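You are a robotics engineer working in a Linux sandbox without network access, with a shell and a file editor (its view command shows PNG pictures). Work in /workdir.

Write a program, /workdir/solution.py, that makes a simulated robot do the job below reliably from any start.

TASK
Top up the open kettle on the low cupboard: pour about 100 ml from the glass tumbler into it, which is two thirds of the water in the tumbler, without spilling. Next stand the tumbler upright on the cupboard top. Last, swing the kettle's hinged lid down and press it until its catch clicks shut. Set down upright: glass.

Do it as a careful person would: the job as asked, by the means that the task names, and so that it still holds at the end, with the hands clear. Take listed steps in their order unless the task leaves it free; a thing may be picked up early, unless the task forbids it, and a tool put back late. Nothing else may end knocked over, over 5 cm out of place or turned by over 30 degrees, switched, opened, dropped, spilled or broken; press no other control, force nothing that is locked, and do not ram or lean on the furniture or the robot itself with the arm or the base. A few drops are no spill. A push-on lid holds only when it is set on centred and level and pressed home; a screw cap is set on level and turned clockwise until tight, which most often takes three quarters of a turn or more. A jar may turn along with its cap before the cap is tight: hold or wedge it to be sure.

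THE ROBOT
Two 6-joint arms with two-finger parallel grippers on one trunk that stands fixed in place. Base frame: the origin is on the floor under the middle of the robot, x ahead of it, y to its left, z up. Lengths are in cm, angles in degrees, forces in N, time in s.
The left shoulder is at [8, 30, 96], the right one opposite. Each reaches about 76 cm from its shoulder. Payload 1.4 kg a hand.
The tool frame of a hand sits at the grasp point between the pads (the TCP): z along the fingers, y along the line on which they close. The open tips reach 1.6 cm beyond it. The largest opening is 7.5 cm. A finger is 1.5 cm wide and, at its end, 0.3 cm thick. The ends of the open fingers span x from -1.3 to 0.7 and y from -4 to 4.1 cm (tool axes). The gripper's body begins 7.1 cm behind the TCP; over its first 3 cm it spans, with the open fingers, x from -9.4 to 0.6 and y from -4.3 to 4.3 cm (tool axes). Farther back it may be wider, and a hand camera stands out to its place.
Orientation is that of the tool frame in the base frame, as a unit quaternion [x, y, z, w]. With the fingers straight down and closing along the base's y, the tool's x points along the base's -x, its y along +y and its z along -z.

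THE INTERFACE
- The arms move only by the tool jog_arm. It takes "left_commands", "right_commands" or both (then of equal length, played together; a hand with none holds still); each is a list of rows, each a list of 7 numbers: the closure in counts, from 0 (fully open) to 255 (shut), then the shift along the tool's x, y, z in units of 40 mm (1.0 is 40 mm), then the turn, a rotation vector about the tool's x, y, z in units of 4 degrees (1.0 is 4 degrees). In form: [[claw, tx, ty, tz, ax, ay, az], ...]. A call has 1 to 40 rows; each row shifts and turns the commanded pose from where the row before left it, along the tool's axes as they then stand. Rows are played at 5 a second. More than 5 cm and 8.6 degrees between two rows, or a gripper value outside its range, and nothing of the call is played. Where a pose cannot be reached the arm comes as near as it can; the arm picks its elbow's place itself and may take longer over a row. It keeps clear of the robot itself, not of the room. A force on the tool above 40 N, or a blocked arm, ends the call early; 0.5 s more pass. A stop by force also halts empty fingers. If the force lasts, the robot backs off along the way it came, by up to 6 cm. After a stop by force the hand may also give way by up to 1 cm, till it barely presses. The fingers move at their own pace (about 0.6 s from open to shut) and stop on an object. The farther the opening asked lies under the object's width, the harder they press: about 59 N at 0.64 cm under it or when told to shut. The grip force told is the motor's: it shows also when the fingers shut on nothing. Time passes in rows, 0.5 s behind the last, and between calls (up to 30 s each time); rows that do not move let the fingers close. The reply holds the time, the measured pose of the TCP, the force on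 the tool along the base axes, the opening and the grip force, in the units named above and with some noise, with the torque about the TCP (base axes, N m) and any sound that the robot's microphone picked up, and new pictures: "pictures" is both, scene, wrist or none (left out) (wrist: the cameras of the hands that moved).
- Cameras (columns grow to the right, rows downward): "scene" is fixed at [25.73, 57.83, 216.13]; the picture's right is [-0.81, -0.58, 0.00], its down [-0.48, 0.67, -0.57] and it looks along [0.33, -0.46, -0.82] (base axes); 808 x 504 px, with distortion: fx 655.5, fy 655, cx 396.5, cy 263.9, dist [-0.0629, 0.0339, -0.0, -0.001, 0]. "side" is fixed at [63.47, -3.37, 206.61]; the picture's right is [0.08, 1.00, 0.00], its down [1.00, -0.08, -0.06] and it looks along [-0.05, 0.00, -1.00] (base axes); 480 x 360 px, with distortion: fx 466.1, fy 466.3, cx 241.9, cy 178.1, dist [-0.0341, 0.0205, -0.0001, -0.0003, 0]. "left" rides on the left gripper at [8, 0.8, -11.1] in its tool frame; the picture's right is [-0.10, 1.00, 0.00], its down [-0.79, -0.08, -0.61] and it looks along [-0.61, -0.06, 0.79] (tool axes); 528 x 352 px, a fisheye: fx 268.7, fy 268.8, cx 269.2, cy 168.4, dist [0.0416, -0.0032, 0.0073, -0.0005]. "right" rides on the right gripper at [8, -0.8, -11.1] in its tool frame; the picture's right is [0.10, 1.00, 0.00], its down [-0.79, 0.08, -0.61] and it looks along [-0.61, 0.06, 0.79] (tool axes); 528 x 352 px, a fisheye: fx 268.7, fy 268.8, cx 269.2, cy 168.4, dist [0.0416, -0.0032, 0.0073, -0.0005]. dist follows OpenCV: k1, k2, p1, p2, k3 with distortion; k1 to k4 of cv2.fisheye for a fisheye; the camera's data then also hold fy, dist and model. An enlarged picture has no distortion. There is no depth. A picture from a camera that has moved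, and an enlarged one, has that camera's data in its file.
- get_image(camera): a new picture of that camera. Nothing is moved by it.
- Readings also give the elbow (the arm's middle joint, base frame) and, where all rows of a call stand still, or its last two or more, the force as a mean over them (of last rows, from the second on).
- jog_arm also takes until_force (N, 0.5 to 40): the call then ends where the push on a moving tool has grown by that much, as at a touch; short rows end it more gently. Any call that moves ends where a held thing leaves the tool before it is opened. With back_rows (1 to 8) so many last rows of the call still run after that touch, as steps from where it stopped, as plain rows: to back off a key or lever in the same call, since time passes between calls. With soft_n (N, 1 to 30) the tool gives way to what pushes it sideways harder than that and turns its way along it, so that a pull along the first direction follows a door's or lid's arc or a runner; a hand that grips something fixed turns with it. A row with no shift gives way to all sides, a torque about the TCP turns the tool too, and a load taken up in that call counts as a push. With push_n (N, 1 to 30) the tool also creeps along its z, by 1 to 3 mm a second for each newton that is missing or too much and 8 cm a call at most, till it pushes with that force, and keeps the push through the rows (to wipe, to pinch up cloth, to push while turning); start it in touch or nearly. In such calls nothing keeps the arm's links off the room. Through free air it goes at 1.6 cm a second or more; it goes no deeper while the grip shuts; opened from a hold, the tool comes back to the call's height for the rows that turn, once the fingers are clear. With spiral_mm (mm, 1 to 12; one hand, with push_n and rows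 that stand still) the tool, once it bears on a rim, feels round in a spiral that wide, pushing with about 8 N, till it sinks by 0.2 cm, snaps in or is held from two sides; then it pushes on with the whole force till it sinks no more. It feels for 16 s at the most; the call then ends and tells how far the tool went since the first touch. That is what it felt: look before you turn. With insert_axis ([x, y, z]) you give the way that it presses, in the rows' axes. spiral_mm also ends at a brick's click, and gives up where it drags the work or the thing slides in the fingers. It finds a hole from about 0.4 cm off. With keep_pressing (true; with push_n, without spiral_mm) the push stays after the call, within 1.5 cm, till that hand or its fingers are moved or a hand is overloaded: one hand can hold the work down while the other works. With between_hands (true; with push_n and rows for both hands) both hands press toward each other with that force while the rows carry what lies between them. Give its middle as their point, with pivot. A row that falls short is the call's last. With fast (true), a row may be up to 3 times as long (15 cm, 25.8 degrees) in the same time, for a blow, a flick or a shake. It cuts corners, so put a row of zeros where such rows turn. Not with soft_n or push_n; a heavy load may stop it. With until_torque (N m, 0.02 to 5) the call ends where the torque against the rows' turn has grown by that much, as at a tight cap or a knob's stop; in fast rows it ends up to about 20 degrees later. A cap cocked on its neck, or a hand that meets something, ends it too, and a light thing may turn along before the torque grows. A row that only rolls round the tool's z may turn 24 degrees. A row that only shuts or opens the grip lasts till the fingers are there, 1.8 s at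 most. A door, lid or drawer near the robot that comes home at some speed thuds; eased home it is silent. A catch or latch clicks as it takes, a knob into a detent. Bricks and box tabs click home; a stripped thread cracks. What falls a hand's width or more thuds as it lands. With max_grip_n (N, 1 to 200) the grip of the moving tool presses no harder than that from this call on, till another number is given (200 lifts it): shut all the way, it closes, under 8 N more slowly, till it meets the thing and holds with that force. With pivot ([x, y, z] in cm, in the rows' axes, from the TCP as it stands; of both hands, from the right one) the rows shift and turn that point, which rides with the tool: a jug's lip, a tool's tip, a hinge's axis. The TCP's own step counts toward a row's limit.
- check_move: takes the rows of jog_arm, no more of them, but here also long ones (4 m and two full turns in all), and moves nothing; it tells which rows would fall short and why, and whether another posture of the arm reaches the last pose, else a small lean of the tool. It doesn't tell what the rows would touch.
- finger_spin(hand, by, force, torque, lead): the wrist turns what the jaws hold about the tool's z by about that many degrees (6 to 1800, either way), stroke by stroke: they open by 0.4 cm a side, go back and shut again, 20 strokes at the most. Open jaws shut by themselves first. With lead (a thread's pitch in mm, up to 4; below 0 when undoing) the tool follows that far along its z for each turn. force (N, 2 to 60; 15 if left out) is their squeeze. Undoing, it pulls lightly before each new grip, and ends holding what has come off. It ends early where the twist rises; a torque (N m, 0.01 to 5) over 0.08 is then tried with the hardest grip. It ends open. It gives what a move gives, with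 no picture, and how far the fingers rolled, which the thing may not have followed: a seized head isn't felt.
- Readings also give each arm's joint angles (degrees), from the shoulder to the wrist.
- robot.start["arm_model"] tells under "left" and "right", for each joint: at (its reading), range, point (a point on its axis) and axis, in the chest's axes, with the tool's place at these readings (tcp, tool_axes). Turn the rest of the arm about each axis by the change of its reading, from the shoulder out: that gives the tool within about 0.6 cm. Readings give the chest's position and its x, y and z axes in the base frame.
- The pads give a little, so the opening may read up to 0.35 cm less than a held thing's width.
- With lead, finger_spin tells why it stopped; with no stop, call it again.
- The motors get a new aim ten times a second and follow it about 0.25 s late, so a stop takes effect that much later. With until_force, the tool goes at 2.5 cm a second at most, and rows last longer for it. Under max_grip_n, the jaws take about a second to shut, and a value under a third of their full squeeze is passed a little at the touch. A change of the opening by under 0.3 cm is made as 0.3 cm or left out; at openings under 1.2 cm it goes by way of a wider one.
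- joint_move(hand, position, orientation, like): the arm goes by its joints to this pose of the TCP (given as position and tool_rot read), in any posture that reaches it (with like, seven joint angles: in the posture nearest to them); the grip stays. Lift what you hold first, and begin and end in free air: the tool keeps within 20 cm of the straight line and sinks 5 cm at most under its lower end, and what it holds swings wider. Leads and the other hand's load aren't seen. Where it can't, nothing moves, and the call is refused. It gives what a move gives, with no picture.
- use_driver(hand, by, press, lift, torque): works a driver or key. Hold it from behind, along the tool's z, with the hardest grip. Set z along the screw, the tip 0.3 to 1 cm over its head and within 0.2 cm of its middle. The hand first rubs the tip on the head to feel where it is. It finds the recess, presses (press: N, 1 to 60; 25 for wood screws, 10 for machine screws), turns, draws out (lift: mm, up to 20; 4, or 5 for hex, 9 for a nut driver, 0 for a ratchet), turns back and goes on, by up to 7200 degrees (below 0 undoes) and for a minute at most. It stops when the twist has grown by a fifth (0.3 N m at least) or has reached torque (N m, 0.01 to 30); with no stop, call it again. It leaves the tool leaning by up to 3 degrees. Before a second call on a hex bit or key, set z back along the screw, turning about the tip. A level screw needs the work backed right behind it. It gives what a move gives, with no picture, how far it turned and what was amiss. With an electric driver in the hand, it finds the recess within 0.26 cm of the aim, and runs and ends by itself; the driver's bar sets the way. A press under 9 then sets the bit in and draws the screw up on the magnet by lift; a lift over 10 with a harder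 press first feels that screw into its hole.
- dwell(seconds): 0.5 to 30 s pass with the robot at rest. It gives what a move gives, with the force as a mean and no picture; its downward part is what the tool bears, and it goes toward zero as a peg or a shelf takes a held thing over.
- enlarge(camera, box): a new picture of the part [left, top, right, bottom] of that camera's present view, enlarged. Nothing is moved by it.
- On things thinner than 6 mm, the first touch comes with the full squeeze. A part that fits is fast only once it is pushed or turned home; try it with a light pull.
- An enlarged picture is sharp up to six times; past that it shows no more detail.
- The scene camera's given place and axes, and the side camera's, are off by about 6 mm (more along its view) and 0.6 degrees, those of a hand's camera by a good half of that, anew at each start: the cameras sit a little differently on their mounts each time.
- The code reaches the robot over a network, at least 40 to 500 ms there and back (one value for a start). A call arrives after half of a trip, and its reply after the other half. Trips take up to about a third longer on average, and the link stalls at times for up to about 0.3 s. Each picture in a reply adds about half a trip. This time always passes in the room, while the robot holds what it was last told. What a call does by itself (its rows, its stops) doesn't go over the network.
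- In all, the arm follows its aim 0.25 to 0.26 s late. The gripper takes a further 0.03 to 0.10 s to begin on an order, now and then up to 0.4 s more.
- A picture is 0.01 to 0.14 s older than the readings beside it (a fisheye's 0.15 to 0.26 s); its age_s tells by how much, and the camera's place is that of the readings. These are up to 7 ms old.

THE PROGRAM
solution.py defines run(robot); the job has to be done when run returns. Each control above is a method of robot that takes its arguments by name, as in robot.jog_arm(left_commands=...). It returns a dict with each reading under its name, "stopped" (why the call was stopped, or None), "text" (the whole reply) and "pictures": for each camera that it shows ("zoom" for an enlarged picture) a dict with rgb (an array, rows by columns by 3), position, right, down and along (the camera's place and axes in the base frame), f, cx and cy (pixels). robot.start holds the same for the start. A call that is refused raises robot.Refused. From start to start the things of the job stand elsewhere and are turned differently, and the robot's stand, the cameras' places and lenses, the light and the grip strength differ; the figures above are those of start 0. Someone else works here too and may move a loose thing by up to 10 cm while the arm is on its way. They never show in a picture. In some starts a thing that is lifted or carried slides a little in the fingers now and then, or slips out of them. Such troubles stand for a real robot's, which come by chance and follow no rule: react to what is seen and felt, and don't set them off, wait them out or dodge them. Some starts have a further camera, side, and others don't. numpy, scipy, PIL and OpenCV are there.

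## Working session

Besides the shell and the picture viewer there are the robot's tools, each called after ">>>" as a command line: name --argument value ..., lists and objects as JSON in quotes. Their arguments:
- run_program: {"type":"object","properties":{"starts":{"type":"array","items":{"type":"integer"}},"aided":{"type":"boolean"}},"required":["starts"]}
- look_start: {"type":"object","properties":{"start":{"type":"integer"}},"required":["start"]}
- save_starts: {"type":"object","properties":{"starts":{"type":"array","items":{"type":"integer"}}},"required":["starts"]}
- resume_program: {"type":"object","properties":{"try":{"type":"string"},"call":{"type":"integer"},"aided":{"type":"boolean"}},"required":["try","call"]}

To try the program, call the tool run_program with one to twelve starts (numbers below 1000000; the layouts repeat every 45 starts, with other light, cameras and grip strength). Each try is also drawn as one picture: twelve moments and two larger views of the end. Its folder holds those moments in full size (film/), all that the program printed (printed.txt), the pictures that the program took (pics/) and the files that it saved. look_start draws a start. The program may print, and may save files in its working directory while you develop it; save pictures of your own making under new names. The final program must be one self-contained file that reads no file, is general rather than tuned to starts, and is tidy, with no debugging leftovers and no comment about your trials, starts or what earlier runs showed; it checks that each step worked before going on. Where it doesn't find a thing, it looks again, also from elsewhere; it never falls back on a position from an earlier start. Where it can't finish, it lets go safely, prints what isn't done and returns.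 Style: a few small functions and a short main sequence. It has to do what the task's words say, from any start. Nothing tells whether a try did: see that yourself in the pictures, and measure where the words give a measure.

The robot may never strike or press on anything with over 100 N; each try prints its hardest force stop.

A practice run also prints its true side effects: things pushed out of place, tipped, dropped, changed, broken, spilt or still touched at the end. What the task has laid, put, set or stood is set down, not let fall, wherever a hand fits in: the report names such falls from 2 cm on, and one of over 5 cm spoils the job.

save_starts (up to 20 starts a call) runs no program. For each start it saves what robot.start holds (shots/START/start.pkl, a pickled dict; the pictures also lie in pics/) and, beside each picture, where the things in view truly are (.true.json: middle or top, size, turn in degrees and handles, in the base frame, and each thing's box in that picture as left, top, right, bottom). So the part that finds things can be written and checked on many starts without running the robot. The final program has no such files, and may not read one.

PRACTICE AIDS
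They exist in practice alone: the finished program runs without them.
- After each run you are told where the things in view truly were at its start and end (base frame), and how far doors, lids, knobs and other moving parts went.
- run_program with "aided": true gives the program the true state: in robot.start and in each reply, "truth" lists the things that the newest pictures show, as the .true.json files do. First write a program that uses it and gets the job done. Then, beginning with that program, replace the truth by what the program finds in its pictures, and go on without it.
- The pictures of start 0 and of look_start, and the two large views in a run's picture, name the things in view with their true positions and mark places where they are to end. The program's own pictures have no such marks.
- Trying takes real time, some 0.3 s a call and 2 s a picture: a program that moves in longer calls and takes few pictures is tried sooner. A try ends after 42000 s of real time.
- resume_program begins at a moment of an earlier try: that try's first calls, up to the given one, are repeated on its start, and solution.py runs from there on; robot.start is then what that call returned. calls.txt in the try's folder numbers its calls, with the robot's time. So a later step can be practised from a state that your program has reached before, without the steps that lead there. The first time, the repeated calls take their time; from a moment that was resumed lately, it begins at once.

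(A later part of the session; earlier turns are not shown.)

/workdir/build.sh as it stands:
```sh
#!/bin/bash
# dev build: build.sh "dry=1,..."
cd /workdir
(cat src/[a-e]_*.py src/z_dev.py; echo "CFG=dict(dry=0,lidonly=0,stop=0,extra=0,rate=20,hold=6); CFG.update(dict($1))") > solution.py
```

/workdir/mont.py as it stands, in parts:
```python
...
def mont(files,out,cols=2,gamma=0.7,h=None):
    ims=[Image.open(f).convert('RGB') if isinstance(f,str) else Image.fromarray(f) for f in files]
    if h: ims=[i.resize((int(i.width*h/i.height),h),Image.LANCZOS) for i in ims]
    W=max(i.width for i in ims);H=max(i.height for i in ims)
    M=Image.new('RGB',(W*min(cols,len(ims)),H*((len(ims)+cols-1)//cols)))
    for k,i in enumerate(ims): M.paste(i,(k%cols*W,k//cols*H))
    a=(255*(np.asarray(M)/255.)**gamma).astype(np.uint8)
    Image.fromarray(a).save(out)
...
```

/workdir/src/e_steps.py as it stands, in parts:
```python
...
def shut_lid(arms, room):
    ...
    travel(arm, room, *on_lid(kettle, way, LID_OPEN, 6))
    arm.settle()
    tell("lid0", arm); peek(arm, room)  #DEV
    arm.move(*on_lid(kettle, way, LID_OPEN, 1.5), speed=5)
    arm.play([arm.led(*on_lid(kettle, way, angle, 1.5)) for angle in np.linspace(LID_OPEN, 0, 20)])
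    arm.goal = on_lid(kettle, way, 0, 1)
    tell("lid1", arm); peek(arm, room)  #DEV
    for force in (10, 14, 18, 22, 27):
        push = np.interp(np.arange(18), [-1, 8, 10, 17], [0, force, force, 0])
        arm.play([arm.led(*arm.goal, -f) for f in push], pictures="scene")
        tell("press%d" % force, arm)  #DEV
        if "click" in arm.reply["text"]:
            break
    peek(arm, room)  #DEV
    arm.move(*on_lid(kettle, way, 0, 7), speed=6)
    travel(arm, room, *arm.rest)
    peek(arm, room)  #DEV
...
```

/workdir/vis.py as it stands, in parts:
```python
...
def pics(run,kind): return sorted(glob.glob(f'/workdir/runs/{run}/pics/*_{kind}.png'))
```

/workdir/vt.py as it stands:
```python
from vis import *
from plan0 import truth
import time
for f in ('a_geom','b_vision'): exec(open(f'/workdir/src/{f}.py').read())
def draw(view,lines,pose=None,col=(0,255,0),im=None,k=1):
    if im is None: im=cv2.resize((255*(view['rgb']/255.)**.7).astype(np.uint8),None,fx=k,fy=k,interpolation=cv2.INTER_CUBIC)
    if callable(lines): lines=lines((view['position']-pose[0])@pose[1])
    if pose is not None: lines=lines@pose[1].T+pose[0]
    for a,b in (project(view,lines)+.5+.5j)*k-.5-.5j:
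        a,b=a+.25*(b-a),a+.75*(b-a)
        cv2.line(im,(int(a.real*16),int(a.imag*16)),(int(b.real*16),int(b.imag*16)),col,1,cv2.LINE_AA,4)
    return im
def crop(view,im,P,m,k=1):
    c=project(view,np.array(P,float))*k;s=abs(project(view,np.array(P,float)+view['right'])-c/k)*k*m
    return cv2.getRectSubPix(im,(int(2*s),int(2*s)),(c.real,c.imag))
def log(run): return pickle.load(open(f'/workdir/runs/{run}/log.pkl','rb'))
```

```bash
cd /workdir; for s in 0 7 6; do grep -v "search\|front" runs/014_start$s/notes.txt | cut -c1-230; done; python3 -c "
from vt import *
for n,kw,r in log('014_start0'):
    if 'click' in r['text']: print(r['text'].split('chest axes')[1],[k for k in r if 'click' in k+str(r[k])])
mont([pics(f'014_start{s}','zoom')[k] for s in (0,7,6) for k in (-4,-3,-2,-1)],'pics/m.png',4,.7,280)"
```

```text
7 push right [1.00 26.07 30.00]
10 look right 0.70 [2.36 -1.58 -0.78] [2.03 2.51]
10 push right [1.00 14.29 25.00]
17 lid0 r t 31.30 miss [-0.01 0.01 0.17 -0.02 -0.58 -0.17] trim [0.09 -0.15 -0.04 0.11 0.18 -0.02] lid 81.90 F [-9.50 -3.50 -5.50]
21 lid1 r t 38.90 miss [-0.37 -0.10 -0.36 -0.33 -0.11 0.22] trim [0.09 -0.15 -0.04 0.11 0.18 -0.02] lid 2.80 F [8.00 2.30 2.90]
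23 press10 r t 44.40 miss [-0.36 0.00 -0.32 -0.45 0.87 -0.18] trim [0.09 -0.15 -0.04 0.11 0.18 -0.02] lid 2.80 F [6.10 1.70 1.90]
24 press14 r t 48.90 miss [-0.21 0.10 0.07 -0.03 0.09 0.16] trim [0.09 -0.15 -0.04 0.11 0.18 -0.02] lid -0.00 F [-8.40 -1.30 -3.00] heard=click
7 push right [-1.00 23.83 35.00]
10 look right 0.64 [1.97 2.23 1.77] [-1.05 0.59]
10 push right [-1.00 24.94 25.00]
19 lid0 r t 29.60 miss [0.05 0.05 0.29 0.16 -0.37 -0.07] trim [0.17 -0.18 -0.58 -0.25 0.53 -0.20] lid 81.90 F [0.80 0.40 1.70]
23 lid1 r t 36.50 miss [-0.18 0.44 -0.65 0.25 -0.03 -0.12] trim [0.17 -0.18 -0.58 -0.25 0.53 -0.20] lid 2.80 F [4.20 2.50 2.40]
25 press10 r t 41.10 miss [-0.19 -0.23 0.02 -0.74 0.44 -0.24] trim [0.17 -0.18 -0.58 -0.25 0.53 -0.20] lid -0.00 F [-3.10 -1.90 -1.60] heard=click
7 push right [1.00 20.35 40.00]
10 look right 0.45 [-0.14 -0.91 -1.88] [1.84 0.22]
10 push right [1.00 19.52 40.00]
14 lid0 r t 26.30 miss [-0.14 -0.06 -0.11 -0.18 -0.13 -0.05] trim [0.11 0.24 -0.14 0.17 0.52 0.03] lid 81.90 F [-6.70 -3.00 -5.40]
18 lid1 r t 34.10 miss [-0.10 -0.31 -1.30 -0.34 0.21 0.16] trim [0.11 0.24 -0.14 0.17 0.52 0.03] lid 2.90 F [-2.10 0.30 1.30]
20 press10 r t 39.40 miss [-1.05 -0.43 -1.05 -0.90 2.56 0.21] trim [0.11 0.24 -0.14 0.17 0.52 0.03] lid 2.60 F [8.10 1.70 3.70]
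21 press14 r t 43.90 miss [-1.12 -0.15 -0.67 -0.56 2.10 0.20] trim [0.11 0.24 -0.14 0.17 0.52 0.03] lid -0.00 F [8.80 1.40 2.10] heard=click
: [[1.0, 0.0, 0.0], [0.0, 1.0, 0.0], [0.0, 0.0, 1.0]]
heard: click ['text', 'heard']
```

View /workdir/pics/m.png

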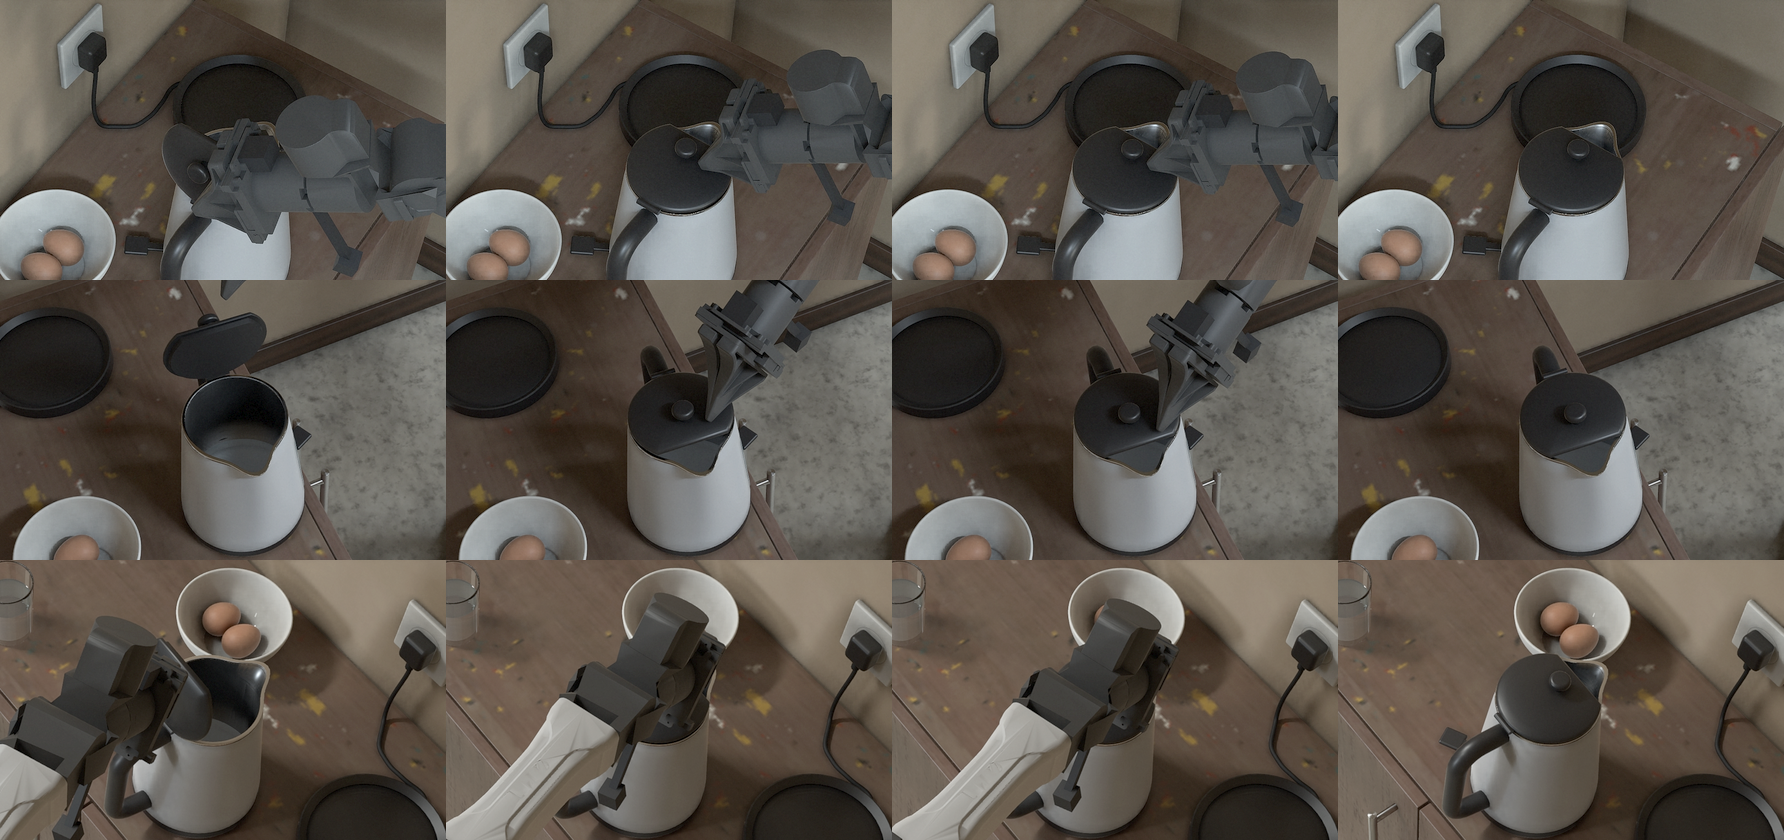

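```bash
cd /workdir
sed -i 's/push = np.interp(np.arange(18), \[-1, 8, 10, 17\], \[0, force, force, 0\])/push = np.interp(np.arange(24), [-1, 11, 13, 23], [0, force, force, 0])/' src/e_steps.py; ./build.sh "dry=1,peek=0"
```

```text
(no output)
```

>>> run_program --starts '[0,6,14,24]' --aided true

```text
start 0: the program ran to its end; ended at 198 s after 111 calls; force stops 0; side effects: none; picture: runs/015_start0/film.png
truly, at the start (base frame, cm): brush glass middle [65.9, 5.9, 85.0], turned 34.0 degrees; kettle middle [67.0, -11.9, 89.8], turned 90.0 degrees; low cupboard top top [74.8, -10.0, 80.0], turned -90.0 degrees; kettle lid middle [66.9, -9.7, 105.6], turned to 81.9 degrees (shut 0.0, open 82.0); kettle base middle [78.0, -35.2, 81.1], turned -90.0 degrees; kettle switch middle [76.7, -9.5, 82.2], turned to -0.0 degrees (shut 0.0, open 14.0)
truly, at the end (base frame, cm): brush glass middle [59.6, 11.3, 85.0], turned 52.0 degrees; kettle middle [67.0, -11.9, 89.8], turned 90.0 degrees; low cupboard top top [74.8, -10.0, 80.0], turned -90.0 degrees; kettle lid middle [66.9, -14.7, 99.9], turned to -0.0 degrees (shut 0.0, open 82.0)
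truly, parts that move: kettle lid turns from 0 (shut) to 82 (open) degrees: 81.9 at the start, -0 to 81.9 on the way, -0 at the end; kettle switch turns from 0 (shut) to 14 (open) degrees: -0 at the start, -0 to -0 on the way, 0 at the end; soap pump slides from 0 (shut) to 13 (open) mm: -0 at the start, -0 to -0 on the way, -0 at the end; left low cupboard door turns from 0 (shut) to 108 (open) degrees: 0 at the start, 0 to 0 on the way, 0 at the end

start 6: the program ran to its end; ended at 195 s after 110 calls; force stops 0; side effects: none; picture: runs/015_start6/film.png
truly, at the start (base frame, cm): brush glass middle [56.5, 22.6, 85.0], turned -13.0 degrees; kettle middle [58.4, -10.4, 89.8], turned 177.0 degrees; low cupboard top top [69.8, -5.0, 80.0], turned -90.0 degrees; kettle lid middle [56.2, -10.4, 105.6], turned to 81.9 degrees (shut 0.0, open 82.0); kettle base middle [73.0, -30.2, 81.1], turned -90.0 degrees; kettle switch middle [56.5, -0.7, 82.2], turned to -0.0 degrees (shut 0.0, open 14.0)
truly, at the end (base frame, cm): brush glass middle [54.5, 9.6, 85.0], turned -27.0 degrees; kettle middle [58.4, -10.4, 89.8], turned 177.0 degrees; low cupboard top top [69.8, -5.0, 80.0], turned -90.0 degrees; kettle lid middle [61.2, -10.6, 99.9], turned to -0.0 degrees (shut 0.0, open 82.0)
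truly, parts that move: kettle lid turns from 0 (shut) to 82 (open) degrees: 81.9 at the start, -0 to 81.9 on the way, -0 at the end; kettle switch turns from 0 (shut) to 14 (open) degrees: -0 at the start, -0 to -0 on the way, 0 at the end; soap pump slides from 0 (shut) to 13 (open) mm: -0 at the start, -0 to -0 on the way, -0 at the end; left low cupboard door turns from 0 (shut) to 108 (open) degrees: 0 at the start, 0 to 0 on the way, 0 at the end

start 14: the program ran to its end; ended at 406 s after 207 calls; force stops 0; side effects: brush glass is still touched; brush glass does not stay where it was left; picture: runs/015_start14/film.png
truly, at the start (base frame, cm): brush glass middle [66.7, 26.2, 85.0], turned -45.0 degrees; kettle middle [72.0, -1.9, 89.8], turned 90.0 degrees; low cupboard top top [79.8, 0.0, 80.0], turned -90.0 degrees; kettle lid middle [71.9, 0.3, 105.6], turned to 81.9 degrees (shut 0.0, open 82.0); kettle base middle [83.0, -25.2, 81.1], turned -90.0 degrees
truly, at the end (base frame, cm): brush glass middle [66.0, 11.8, 88.0], turned -92.0 degrees; kettle middle [72.0, -1.9, 89.8], turned 90.0 degrees; low cupboard top top [79.8, 0.0, 80.0], turned -90.0 degrees; kettle lid middle [71.9, 0.3, 105.6], turned to 81.9 degrees (shut 0.0, open 82.0); kettle switch middle [81.7, 0.5, 82.2], turned to -0.0 degrees (shut 0.0, open 14.0); egg bowl middle [88.5, 8.0, 83.4], turned 0.0 degrees; egg middle [89.0, 10.4, 82.8], turned -165.0 degrees; egg middle [88.8, 6.2, 82.8], turned -126.0 degrees; soap pump middle [93.8, 29.0, 102.5], slid to -0.0 (shut 0.0, open 1.3); kettle base cord middle [95.4, -16.1, 83.1]; kettle base middle [83.0, -25.2, 81.1], turned -90.0 degrees; kettle base plug middle [98.8, -13.0, 95.0], turned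 -90.0 degrees; left low cupboard door middle [58.7, 19.9, 44.1], turned to -0.0 degrees (shut 0.0, open 108.0)
truly, parts that move: kettle lid turns from 0 (shut) to 82 (open) degrees: 81.9 at the start, 81.9 to 81.9 on the way, 81.9 at the end; kettle switch turns from 0 (shut) to 14 (open) degrees: -0 at the start, -0 to -0 on the way, -0 at the end; soap pump slides from 0 (shut) to 13 (open) mm: -0 at the start, -0 to -0 on the way, -0 at the end; left low cupboard door turns from 0 (shut) to 108 (open) degrees: 0 at the start, 0 to 0 on the way, -0 at the end; right low cupboard door turns from 0 (shut) to 108 (open) degrees: 0 at the start, 0 to 0 on the way, 0 at the end
Once more, as the right arm was stopped: stopped in row 3 (right hand): the arm was blocked; the commanded pose is now the measured one
Once more, as the right arm was stopped: stopped in row 6 (right hand): the arm was blocked; the commanded pose is now the measured one
STUCK the right arm was stopped: stopped in row 6 (right hand): the arm was blocked; the commanded pose is now the measured one

start 24: the program ran to its end; ended at 212 s after 141 calls; force stops 0; side effects: none; picture: runs/015_start24/film.png
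truly, at the start (base frame, cm): brush glass middle [74.1, 18.0, 85.0], turned -30.0 degrees; kettle middle [67.5, 0.2, 89.8], turned 85.0 degrees; low cupboard top top [79.8, 0.0, 80.0], turned -90.0 degrees; kettle lid middle [67.6, 2.4, 105.6], turned to 81.9 degrees (shut 0.0, open 82.0); kettle base middle [83.0, -25.2, 81.1], turned -90.0 degrees
truly, at the end (base frame, cm): brush glass middle [58.6, 17.5, 84.9], turned 12.0 degrees; kettle middle [67.5, 0.2, 89.8], turned 85.0 degrees; low cupboard top top [79.8, 0.0, 80.0], turned -90.0 degrees; kettle lid middle [67.2, -2.6, 99.9], turned to -0.0 degrees (shut 0.0, open 82.0)
truly, parts that move: kettle lid turns from 0 (shut) to 82 (open) degrees: 81.9 at the start, -0 to 81.9 on the way, -0 at the end; kettle switch turns from 0 (shut) to 14 (open) degrees: -0 at the start, -0 to -0 on the way, 0 at the end; soap pump slides from 0 (shut) to 13 (open) mm: -0 at the start, -0 to -0 on the way, -0 at the end; left low cupboard door turns from 0 (shut) to 108 (open) degrees: 0 at the start, 0 to 0.1 on the way, 0 at the end
```

```bash
cd /workdir; cat > sn.sh <<'E'
#!/bin/bash
# short notes: sn.sh run [regex]
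grep -E "${2:-.}" /workdir/runs/$1/notes.txt | python3 -c "
import sys,re
for l in sys.stdin:
    l=re.sub(r'\[(-?\d+\.\d\d ?){6}\]',lambda m:'['+' '.join('%.1f'%float(x) for x in m.group(0)[1:-1].split())+']',l)
    print(l.replace('-0.0 ','0 ').replace(' 0.0 ',' 0 ').replace(', ',' ').rstrip()[:190])"
E
chmod +x sn.sh; ./sn.sh 015_start0 | head -40
```

```text
3 front scene 0.51 [53.09 -8.42 80.00] [0.16 0.20 0.51 0.51 0.51]
7 search kettle scene 0.68 [65.27 -12.92 80.00]
11 search tumbler scene 0.73 [63.87 7.78 80.00]
11 room [63.87 7.78 80.00] 6.67 161.00 -1.92
15 look left 0.50 [1.96 -1.47 -1.49] [3.88 0.43]
17 look left 0.43 [0.23 -0.39 -0.14] [0.99 1.31]
20 look left 0.37 [0.05 -0.03 0.10] [0.10 -0.31]
23 at l t 39.50 miss [-0.1 0 -0.2 0.6 0.4 0.2] trim [0.0 -0.2 -0.4 -0.3 0.5 0.1] p [66.72 5.96 84.95] true [65.9 5.9 85.0] 0
27 lift l t 45.30 miss [0 0.1 1.5 0 -0.8 -0.0] trim [0.0 -0.2 -0.4 -0.3 0.5 0.1] est [66.62 5.87 84.82] 0.77 true [65.8 5.9 85.1] 2 w 6.61
30 lifted l t 48.50 miss [0.1 0 0.3 -0.3 -0.9 -0.2] trim [0.2 -0.1 1.6 -0.7 -1.2 -0.1] est [66.54 5.99 85.96] 0.90 true [65.7 6.1 86.2] 2 w 6.61
36 over l t 57.90 miss [0.1 -0.1 -0.3 0.3 0.4 -0.2] trim [0 0.1 -0.3 -0.2 -0.2 0.5] est [60.26 11.31 85.04] 0.50 true [59.2 11.3 85.6] 0 w 6.55
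38 down l t 60.90 miss [0.2 0.1 -0.1 0 -0.3 -0.1] trim [0.0 -0.2 -0.4 -0.3 0.5 0.1] est [60.14 11.21 84.43] 0.34 true [59.2 11.3 85.0] 1 w 6.55
40 open l t 63.40 miss [0.0 0.1 -0.1 0 -0.5 -0.1] trim [0.0 -0.2 -0.4 -0.3 0.5 0.1] p [60.31 11.17 84.87] true [59.1 11.3 85.0] 0
43 search kettle scene 0.68 [67.97 -14.74 80.00]
44 search tumbler scene 0.73 [59.88 11.21 80.00]
44 room [59.88 11.21 80.00] 6.64 160.10 2.45
48 look right 0.48 [-0.60 0.19 -0.10] [-0.13 2.26]
51 look right 0.43 [0.90 -0.17 0.02] [-1.18 -0.00]
55 look right 0.43 [-0.24 -0.16 0.04] [-0.13 -0.01]
60 at r t 97.40 miss [-0.1 0 0 -0.2 0.1 -0.3] trim [-0.1 -0.2 -1.0 -0.7 0.5 -0.0] p [59.84 11.21 83.55] true [59.1 11.3 85.0] 0
64 lift r t 103.50 miss [0.2 0.1 1.6 0.5 -0.1 -0.4] trim [-0.1 -0.2 -1.0 -0.7 0.5 -0.0] est [59.68 11.20 85.42] 0.48 true [58.9 10.8 85.0] 1 w 6.38
69 lifted r t 109.10 miss [-0.1 0 0.0 0.1 -0.1 0.0] trim [0.3 0.3 2.1 1.7 -1.8 -0.3] est [59.97 11.32 86.99] 0.15 true [59.1 10.9 86.6] 1 w 6.38
71 held 0.56 [0.21 0.02 -0.67] [0.00 1.73 -0.06] 8.14
71 way 60 70 [-2.50 0.00 4.50]
77 by r t 124.00 miss [0.0 0 -0.2 -0.3 0.2 0.1] trim [0.1 -0.1 -0.5 -0.2 0.2 0.1] est [64.64 -23.82 109.56] 0.37 true [64.1 -23.7 110.1] 8 w 6.36
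78 held 0.54 [-0.29 0.01 0.38] [0.01 -5.08 0.53] 7.03
82 held 0.56 [-0.08 0.02 0.06] [0.02 -0.82 -0.17] 6.19
87 over r t 139.30 miss [-0.1 0 -0.1 0 0 0.2] trim [0.3 0 0.2 0.9 -0.6 -0.2] est [60.03 11.36 85.66] 0.05 true [59.6 11.3 85.6] 1 w 6.36
89 down r t 143.30 miss [0 0 0.1 0.3 0 0.1] trim [-0.1 -0.2 -1.0 -0.7 0.5 -0.0] est [59.93 11.31 84.97] 0.27 true [59.5 11.3 85.0] 1 w 6.36
91 open r t 145.70 miss [0.0 0 0.1 0.2 -0.1 -0.0] trim [-0.1 -0.2 -1.0 -0.7 0.5 -0.0] p [60.15 11.42 83.24] true [59.6 11.3 85.0] 0
94 search kettle scene 0.68 [68.01 -14.61 80.00]
94 push right [1.00 13.93 25.00]
97 look right 0.69 [-0.47 0.02 -1.08] [3.25 0.86]
97 push right [1.00 14.05 25.00]
104 lid0 r t 171.50 miss [-0.1 0 0.1 0 0 -0.2] trim [0.2 -0.2 -0.5 -0.4 0.6 -0.2] lid 81.90 F [-2.70 -0.60 -2.30]
107 lid1 r t 178.70 miss [-0.6 -0.2 -0.6 -0.3 0.6 0.2] trim [0.2 -0.2 -0.5 -0.4 0.6 -0.2] lid 2.70 F [9.00 3.50 2.70]
108 press10 r t 184.80 miss [-0.8 0.2 -0.4 0.1 1.8 0.6] trim [0.2 -0.2 -0.5 -0.4 0.6 -0.2] lid 2.70 F [-1.60 -1.40 0.30]
109 press14 r t 190.50 miss [-0.6 0.4 -0.1 0.3 1.0 0.7] trim [0.2 -0.2 -0.5 -0.4 0.6 -0.2] lid -0.00 F [-2.30 -0.80 -1.00] heard=click
```

```bash
cd /workdir; ./sn.sh 015_start14 | head -42 | tail -34; echo; ./sn.sh 015_start24 "front|room|lift|down|open| at |by|held"
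```

```text
29 lift l t 55.00 miss [-0.1 0 1.6 0.1 -0.9 0.0] trim [0.1 0.1 -0.5 -0.3 0.5 0.3] est [66.88 26.37 85.71] 0.96 true [66.6 26.4 85.1] 2 w 6.69
33 lifted l t 60.20 miss [-0.1 0 -0.2 0 0.1 -0.1] trim [0.3 -0.1 1.9 -0.2 -2.1 0.0] est [66.96 26.30 87.55] 0.09 true [66.7 26.5 86.9] 1 w 6.69
38 over l t 70.70 miss [0.1 0 0.2 0 -0.1 -0.1] trim [0.1 -0.1 -0.3 -0.3 -0.1 -0.1] est [63.49 13.93 85.63] 0.06 true [63.3 14.2 85.1] 1 w 6.69
40 down l t 74.50 miss [0.1 -0.2 -0.1 -0.2 -0.5 -0.3] trim [0.1 0.1 -0.5 -0.3 0.5 0.3] est [63.48 14.09 85.44] 0.49 true [63.3 14.2 85.1] 1 w 6.69
42 open l t 78.30 miss [0.1 -0.1 -0.1 -0.2 -0.3 -0.3] trim [0.1 0.1 -0.5 -0.3 0.5 0.3] p [63.47 14.06 85.97] true [63.2 14.1 85.0] 0
45 search kettle scene 0.65 [72.38 -5.27 80.00]
46 search tumbler scene 0.67 [63.37 14.10 80.00]
46 room [63.37 14.10 80.00] 6.31 150.14 1.92
50 look right 0.44 [-0.40 0.93 2.92] [-1.82 -4.69]
53 look right 0.29 [-0.84 -0.30 -0.07] [-1.42 0.23]
56 look right 0.24 [0.09 0.12 0.10] [-0.74 0.29]
62 at r t 116.80 miss [-0.1 0.1 0.1 0 0.1 0.1] trim [-0.1 -0.1 -0.8 -0.5 0.2 -0.1] p [61.99 14.35 85.44] true [63.2 14.1 85.0] 0
66 lift r t 123.80 miss [0.2 0.2 1.6 0.3 0 -0.1] trim [-0.1 -0.1 -0.8 -0.5 0.2 -0.1] est [61.89 14.35 87.42] 0.32 true [63.0 13.7 85.0] 1 w 6.36
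70 open r t 130.70 miss [0.0 0 0 0.1 0.1 -0.0] trim [0.1 0.1 1.6 0.9 -0.7 -0.3] p [61.71 14.12 85.66] true [62.9 13.5 85.0] 0
73 search kettle scene 0.65 [70.99 -4.81 80.00]
74 search tumbler scene 0.67 [61.64 13.79 80.00]
74 room [61.64 13.79 80.00] 6.43 153.75 2.04
83 look right 0.41 [0.41 0.32 1.77] [0.14 1.96]
90 look right 0.29 [-0.48 -0.14 0.38] [0.80 -1.65]
97 look right 0.28 [-0.06 -0.17 -0.13] [-0.61 -0.45]
111 at r t 225.20 miss [-0.7 0.1 0.2 0.1 -0.1 -0.1] trim [-5.0 55.0 16.6 -4.5 -36.5 24.2] p [61.99 13.82 85.42] true [63.2 13.5 85.0] 0
115 lift r t 232.40 miss [-4.3 1.2 1.8 -0.2 -0.1 -0.5] trim [-5.0 55.0 16.6 -4.5 -36.5 24.2] est [65.82 12.80 87.30] 0.22 true [66.7 12.4 85.0] 1 w 6.36
118 open r t 238.20 miss [0 0 0.0 0 0.0 0.0] trim [-8.5 55.9 18.0 -4.6 -36.5 23.8] p [64.73 13.71 85.71] true [65.8 13.0 85.0] 0
122 search kettle scene 0.64 [70.89 -4.78 80.00]
123 search tumbler scene 0.67 [62.41 17.60 80.00]
123 room [62.41 17.60 80.00] 6.28 149.24 1.60
128 look left 0.48 [1.32 -0.35 0.17] [-0.12 -0.37]
133 look left 0.33 [-0.06 -0.19 0.15] [0.52 -0.57]
137 look left 0.37 [-0.21 -0.10 0.02] [0.83 -0.48]
141 at l t 281.10 miss [-0.1 0.1 -0.1 0.1 0.2 -0.2] trim [-0.1 -0.3 -0.6 0.3 0.9 -0.2] p [63.60 16.82 86.01] true [63.7 17.0 85.0] 0
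145 lift l t 288.10 miss [0.2 0.1 1.6 -0.3 -1.4 0.1] trim [-0.1 -0.3 -0.6 0.3 0.9 -0.2] est [63.25 16.83 85.80] 1.38 true [63.2 17.0 85.1] 2 w 6.66
148 lifted l t 291.80 miss [0.1 -0.1 0.3 -0.2 -0.9 -0.2] trim [0.3 -0.2 1.4 -0.2 -1.3 -0.2] est [63.36 16.98 87.11] 0.98 true [63.3 17.0 86.4] 1 w 6.66
154 over l t 302.30 miss [-0.1 0 -0.1 -0.1 0.1 0.1] trim [0 -0.6 -0.6 -0.3 0.3 -0.5] est [64.34 12.60 86.03] 0.15 true [64.4 13.0 85.4] 1 w 6.66
156 down l t 305.90 miss [0.1 0 -0.1 0 -0.5 0.1] trim [-0.1 -0.3 -0.6 0.3 0.9 -0.2] est [64.18 12.57 85.49] 0.51 true [64.3 12.9 85.0] 1 w 6.66

3 front scene 0.57 [58.46 -2.19 80.00] [0.25 0.57 0.57 0.57 0.57]
11 room [72.87 15.87 80.00] 6.28 149.24 -6.86
32 at l t 44.00 miss [0.8 -0.4 -1.3 0.1 2.1 -0.1] trim [6.2 -2.6 3.5 -0.3 -3.3 0.9] p [74.11 18.24 85.87] true [74.3 17.8 85.0] 0 left hand out of reach approached as far as the arm can: ro
36 lift l t 49.00 miss [1.5 -0.7 0.6 -0.4 -0.2 -0.8] trim [6.2 -2.6 3.5 -0.3 -3.3 0.9] est [73.44 18.55 85.47] 0.46 true [73.6 18.4 85.6] 2 w 6.73 left hand out of reach approached as far as
42 lifted l t 54.10 miss [2.0 -0.6 3.3 -0.6 -2.6 -0.8] trim [12.1 -5.0 8.3 -2.3 -5.2 -2.8] est [72.91 18.48 82.80] 2.69 true [73.2 18.4 85.5] 2 w 6.73 left hand out of reach approached as fa
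57 down l t 76.10 miss [5.1 -1.2 -0.3 0.6 7.2 -3.6] trim [6.2 -2.6 3.5 -0.3 -3.3 0.9] est [59.13 18.18 84.37] 7.21 true [58.5 17.9 85.1] 9 w 6.73
59 open l t 78.10 miss [7.5 -1.9 2.9 -1.5 -0.2 -3.1] trim [6.2 -2.6 3.5 -0.3 -3.3 0.9] p [56.68 18.82 81.65] true [58.7 17.7 84.9] 6
63 room [59.58 17.69 80.00] 6.13 144.74 2.14
80 at r t 108.10 miss [-0.1 -0.1 0 0.4 -0.4 0.2] trim [0.0 0 -0.7 -0.7 0.3 0.0] p [59.33 17.34 82.44] true [58.7 17.7 84.9] 6
84 lift r t 113.30 miss [0.1 0.2 1.8 0.9 -0.7 0.0] trim [0.0 0 -0.7 -0.7 0.3 0.0] est [59.29 17.24 84.11] 1.14 true [58.5 17.5 84.9] 5 w 6.44
89 lifted r t 117.90 miss [0.0 -0.1 0 0.3 -0.1 -0.1] trim [0.1 0.3 2.5 2.0 -2.3 0.2] est [59.33 17.56 85.86] 0.30 true [58.6 17.6 86.6] 6 w 6.44
91 held 0.54 [-0.26 -0.07 0.17] [-0.00 0.11 -0.57] 2.83
98 by r t 132.10 miss [0.0 0.1 0 0.2 0.1 -0.5] trim [0.1 -0.1 -0.6 -0.4 0.2 -0.3] est [71.20 -12.60 109.36] 0.25 true [70.3 -12.1 110.0] 5 w 6.37
99 held 0.51 [0.01 0.13 0.09] [0.01 1.16 1.54] 5.17
103 held 0.49 [-0.31 0.01 0.20] [0.07 -3.98 0.29] 6.55
112 down r t 151.80 miss [-0.2 0 -0.5 -0.5 0.6 0.2] trim [0.0 0 -0.7 -0.7 0.3 0.0] est [59.55 17.42 84.39] 0.75 true [58.7 17.6 84.9] 4 w 6.37
114 open r t 153.80 miss [-0.2 0 -0.1 0.1 0.3 0.1] trim [0.0 0 -0.7 -0.7 0.3 0.0] p [59.19 17.09 82.00] true [58.6 17.5 84.9] 6
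```

```bash
cd /workdir && cat build.sh && wc -l src/* && cat src/a_geom.py
```

```text
#!/bin/bash
# dev build: build.sh "dry=1,..."
cd /workdir
(cat src/[a-e]_*.py src/z_dev.py; echo "CFG=dict(dry=0,lidonly=0,stop=0,extra=0,rate=20,hold=6); CFG.update(dict($1))") > solution.py
  134 src/a_geom.py
  127 src/b_vision.py
  101 src/c_arm.py
  183 src/d_room.py
  192 src/e_steps.py
   46 src/z_dev.py
  783 total
"""Pours 100 ml from the tumbler into the kettle, stands the tumbler down and shuts the kettle's lid.

The left hand brings the tumbler to the cupboard's front edge. There the right hand can take it low and
level, with its camera hanging in front of the doors, which is the hold that reaches over the kettle.
Lengths are in cm and angles in degrees. A pose is (position, rotation matrix).
"""
from itertools import product

import cv2
import numpy as np
from scipy.spatial.transform import Rotation as Rot

X, Y, UP = np.eye(3)
TOP, DOOR = 80.0, 1.9                                   # the cupboard: height, thickness of its doors
GLASS_H, GLASS_FOOT, GLASS_RIM = 10.0, 3.03, 3.44       # the tumbler: height and outer radii
FLOOR, BORE, GLASS_WEIGHT = 1.04, (2.93, 3.22), 2.2     # its inside, and its weight when empty (N)
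RIM_Z, RIM_R = 19.6, 6.0                                # the kettle, whose x axis points to its handle
HINGE, LID_OPEN = np.array([6.2, 0, 19.9]), 82
WANTED_ML = 100
LOW_GRIP, SIDE, LIP = 3.5, 55, -1


class Stuck(Exception):
    """A step did not work."""


# ---------------------------------------------------------------- geometry
def rot(axis, deg):
    return Rot.from_rotvec(np.radians(deg) * np.asarray(axis, float)).as_matrix()


def turn_between(R0, R1):
    return Rot.from_matrix(R1 @ R0.T).as_rotvec(degrees=True)


def heading(deg):
    a = np.radians(deg)
    return np.stack([np.cos(a), np.sin(a), 0 * a], -1)


def azimuth(v):
    return np.degrees(np.arctan2(v[1], v[0]))


def aim(az, pitch):
    """Tool axes with the fingers toward az, pitched down, and the jaws level."""
    return rot(UP, az) @ rot(Y, pitch + 90)


def between(a, b, shares):
    turn = turn_between(a[1], b[1])
    return [(a[0] + s * (b[0] - a[0]), rot(turn, s) @ a[1]) for s in shares]


def water_ml(level, tilt=0):
    """Water in the tumbler up to a level on its axis or, when it is tilted, on its lower side."""
    z = np.linspace(FLOOR, GLASS_H, 300)
    r = np.interp(z, [FLOOR, GLASS_H], BORE)
    depth = (level - z) / max(np.tan(np.radians(tilt)), 1e-3) - BORE[1]
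    half = np.arccos(np.clip(-depth / r, -1, 1))
    return np.mean(r ** 2 * (half - np.sin(2 * half) / 2)) * (GLASS_H - FLOOR)


def tilt_keeping(ml):
    """The tilt at which the tumbler holds just that much."""
    tilts = np.arange(88, 20, -1)
    return np.interp(ml, [water_ml(GLASS_H, t) for t in tilts], tilts)


def hand_hull(opening):
    """Points on the fingers, body, wrist and camera, in tool axes."""
    pts = []
    for z, back, thick in ((1.6, -.7, .3), (0, -2.1, .7), (-2, -3.9, 1.2), (-4, -5.7, 2.1), (-6, -9.4, 3.4), (-9, -9.4, 3.4)):
        wide = opening / 2 + np.array([0, thick])
        pts += [[x, y, z] for x in np.linspace(back, .8, 5) for y in (*wide, *-wide)]
    pts += [[x, y, z] for x in (-9.4, -4.5, .9) for y in (-4.6, -1.5, 1.5, 4.6) for z in (-7.1, -11.5)]
    for z in (-16, -20, -24):
        pts += list(4.3 * heading(np.arange(0, 360, 60)) + [-4.5, 0, z])
    pts += [[x, y, z] for x in (4, 7, 10) for y in (-2, 2) for z in (-11, -14)]
    return np.array(pts)


OPEN_HAND = hand_hull(7.5)
GLASS_HULL = np.vstack([np.interp(z, [0, GLASS_H], [GLASS_FOOT, GLASS_RIM]) * heading(np.arange(0, 360, 30)) + z * UP
                        for z in np.linspace(0, GLASS_H, 6)])


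def both(a, b):
    """Distance from the overlap of two shapes, given the distance from each."""
    return np.hypot(np.maximum(a, 0), np.maximum(b, 0)) + np.minimum(np.maximum(a, b), 0)


def kettle_gap(pts, kettle, with_lid=True):
    """Least distance of points (..., n, 3) from the kettle."""
    def ball(centre, radius):
        return np.linalg.norm(p - centre, axis=-1) - radius

    p = (pts - kettle[0]) @ kettle[1]
    x, y, z = np.moveaxis(p, -1, 0)
    body = both(np.hypot(x, y) - np.interp(z, [3, RIM_Z], [7.8, RIM_R]), z - RIM_Z)
    handle = both(abs(y) - 1.2, both(abs(x - 10) - 4.1, z - 19.2))
    spout, switch = ball([-6.6, 0, 18.5], 1.4), ball([5.5, -9.6, 2.2], 2.2)
    lid = both(np.hypot(y, z - 26) - RIM_R, abs((p - [5.4, 0, 26]) @ [.99, 0, .14]) - .8)
    knob = ball([7.2, 0, 27.4], 1.4)
    return np.min([body, handle, spout, switch] + [lid, knob] * with_lid, 0).min(-1)


def cupboard_gap(pts, front):
    """Least distance of points (..., n, 3) from the cupboard and its door handles."""
    x, y, z = np.moveaxis(pts - front, -1, 0)
    return np.minimum(both(-DOOR - x, z), both(both(-6.4 - x, abs(y) - 5.6), z + 5)).min(-1)


def linkage(shoulder, p, R):
    """For tool poses: the arm's three pitch joints, their axis, and the reach (cm) that it has to spare."""
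    upper, fore = 26.4, 25.2
    z = R[..., 2]
    wrist = p + R @ [-4.55, 0, -16.55] - shoulder
    out = wrist * [1, 1, 0] / np.hypot(wrist[..., :1], wrist[..., 1:2])
    axis = np.cross(UP, out)

    def leaning(angle):
        return np.sin(angle)[..., None] * out + np.cos(angle)[..., None] * UP

    lean = np.arctan2((z * out).sum(-1), z[..., 2])
    arm = wrist - 2 * out - 7.4 * leaning(lean)
    span = np.linalg.norm(arm, axis=-1)
    bend = np.arccos(np.clip((span ** 2 - upper ** 2 - fore ** 2) / (2 * upper * fore), -1, 1))
    lift = np.arctan2((arm * out).sum(-1), arm[..., 2]) - np.arctan2(fore * np.sin(bend), upper + fore * np.cos(bend))
    pitch = np.degrees(lean - lift - bend) - 13.8
    yaw = np.degrees(np.arcsin(np.clip((z * axis).sum(-1), -1, 1)))
    roll = np.degrees(np.arccos(np.clip((R[..., 0] * leaning(lean + np.pi / 2)).sum(-1), -1, 1)))
    spare = np.min([upper + fore - span, (88 - abs(pitch)) / 5, (80 - abs(yaw)) / 5, (118 - roll) / 5], 0)
    return shoulder + 2 * out + np.array([arm, upper * leaning(lift), 0 * arm]), axis, spare
```

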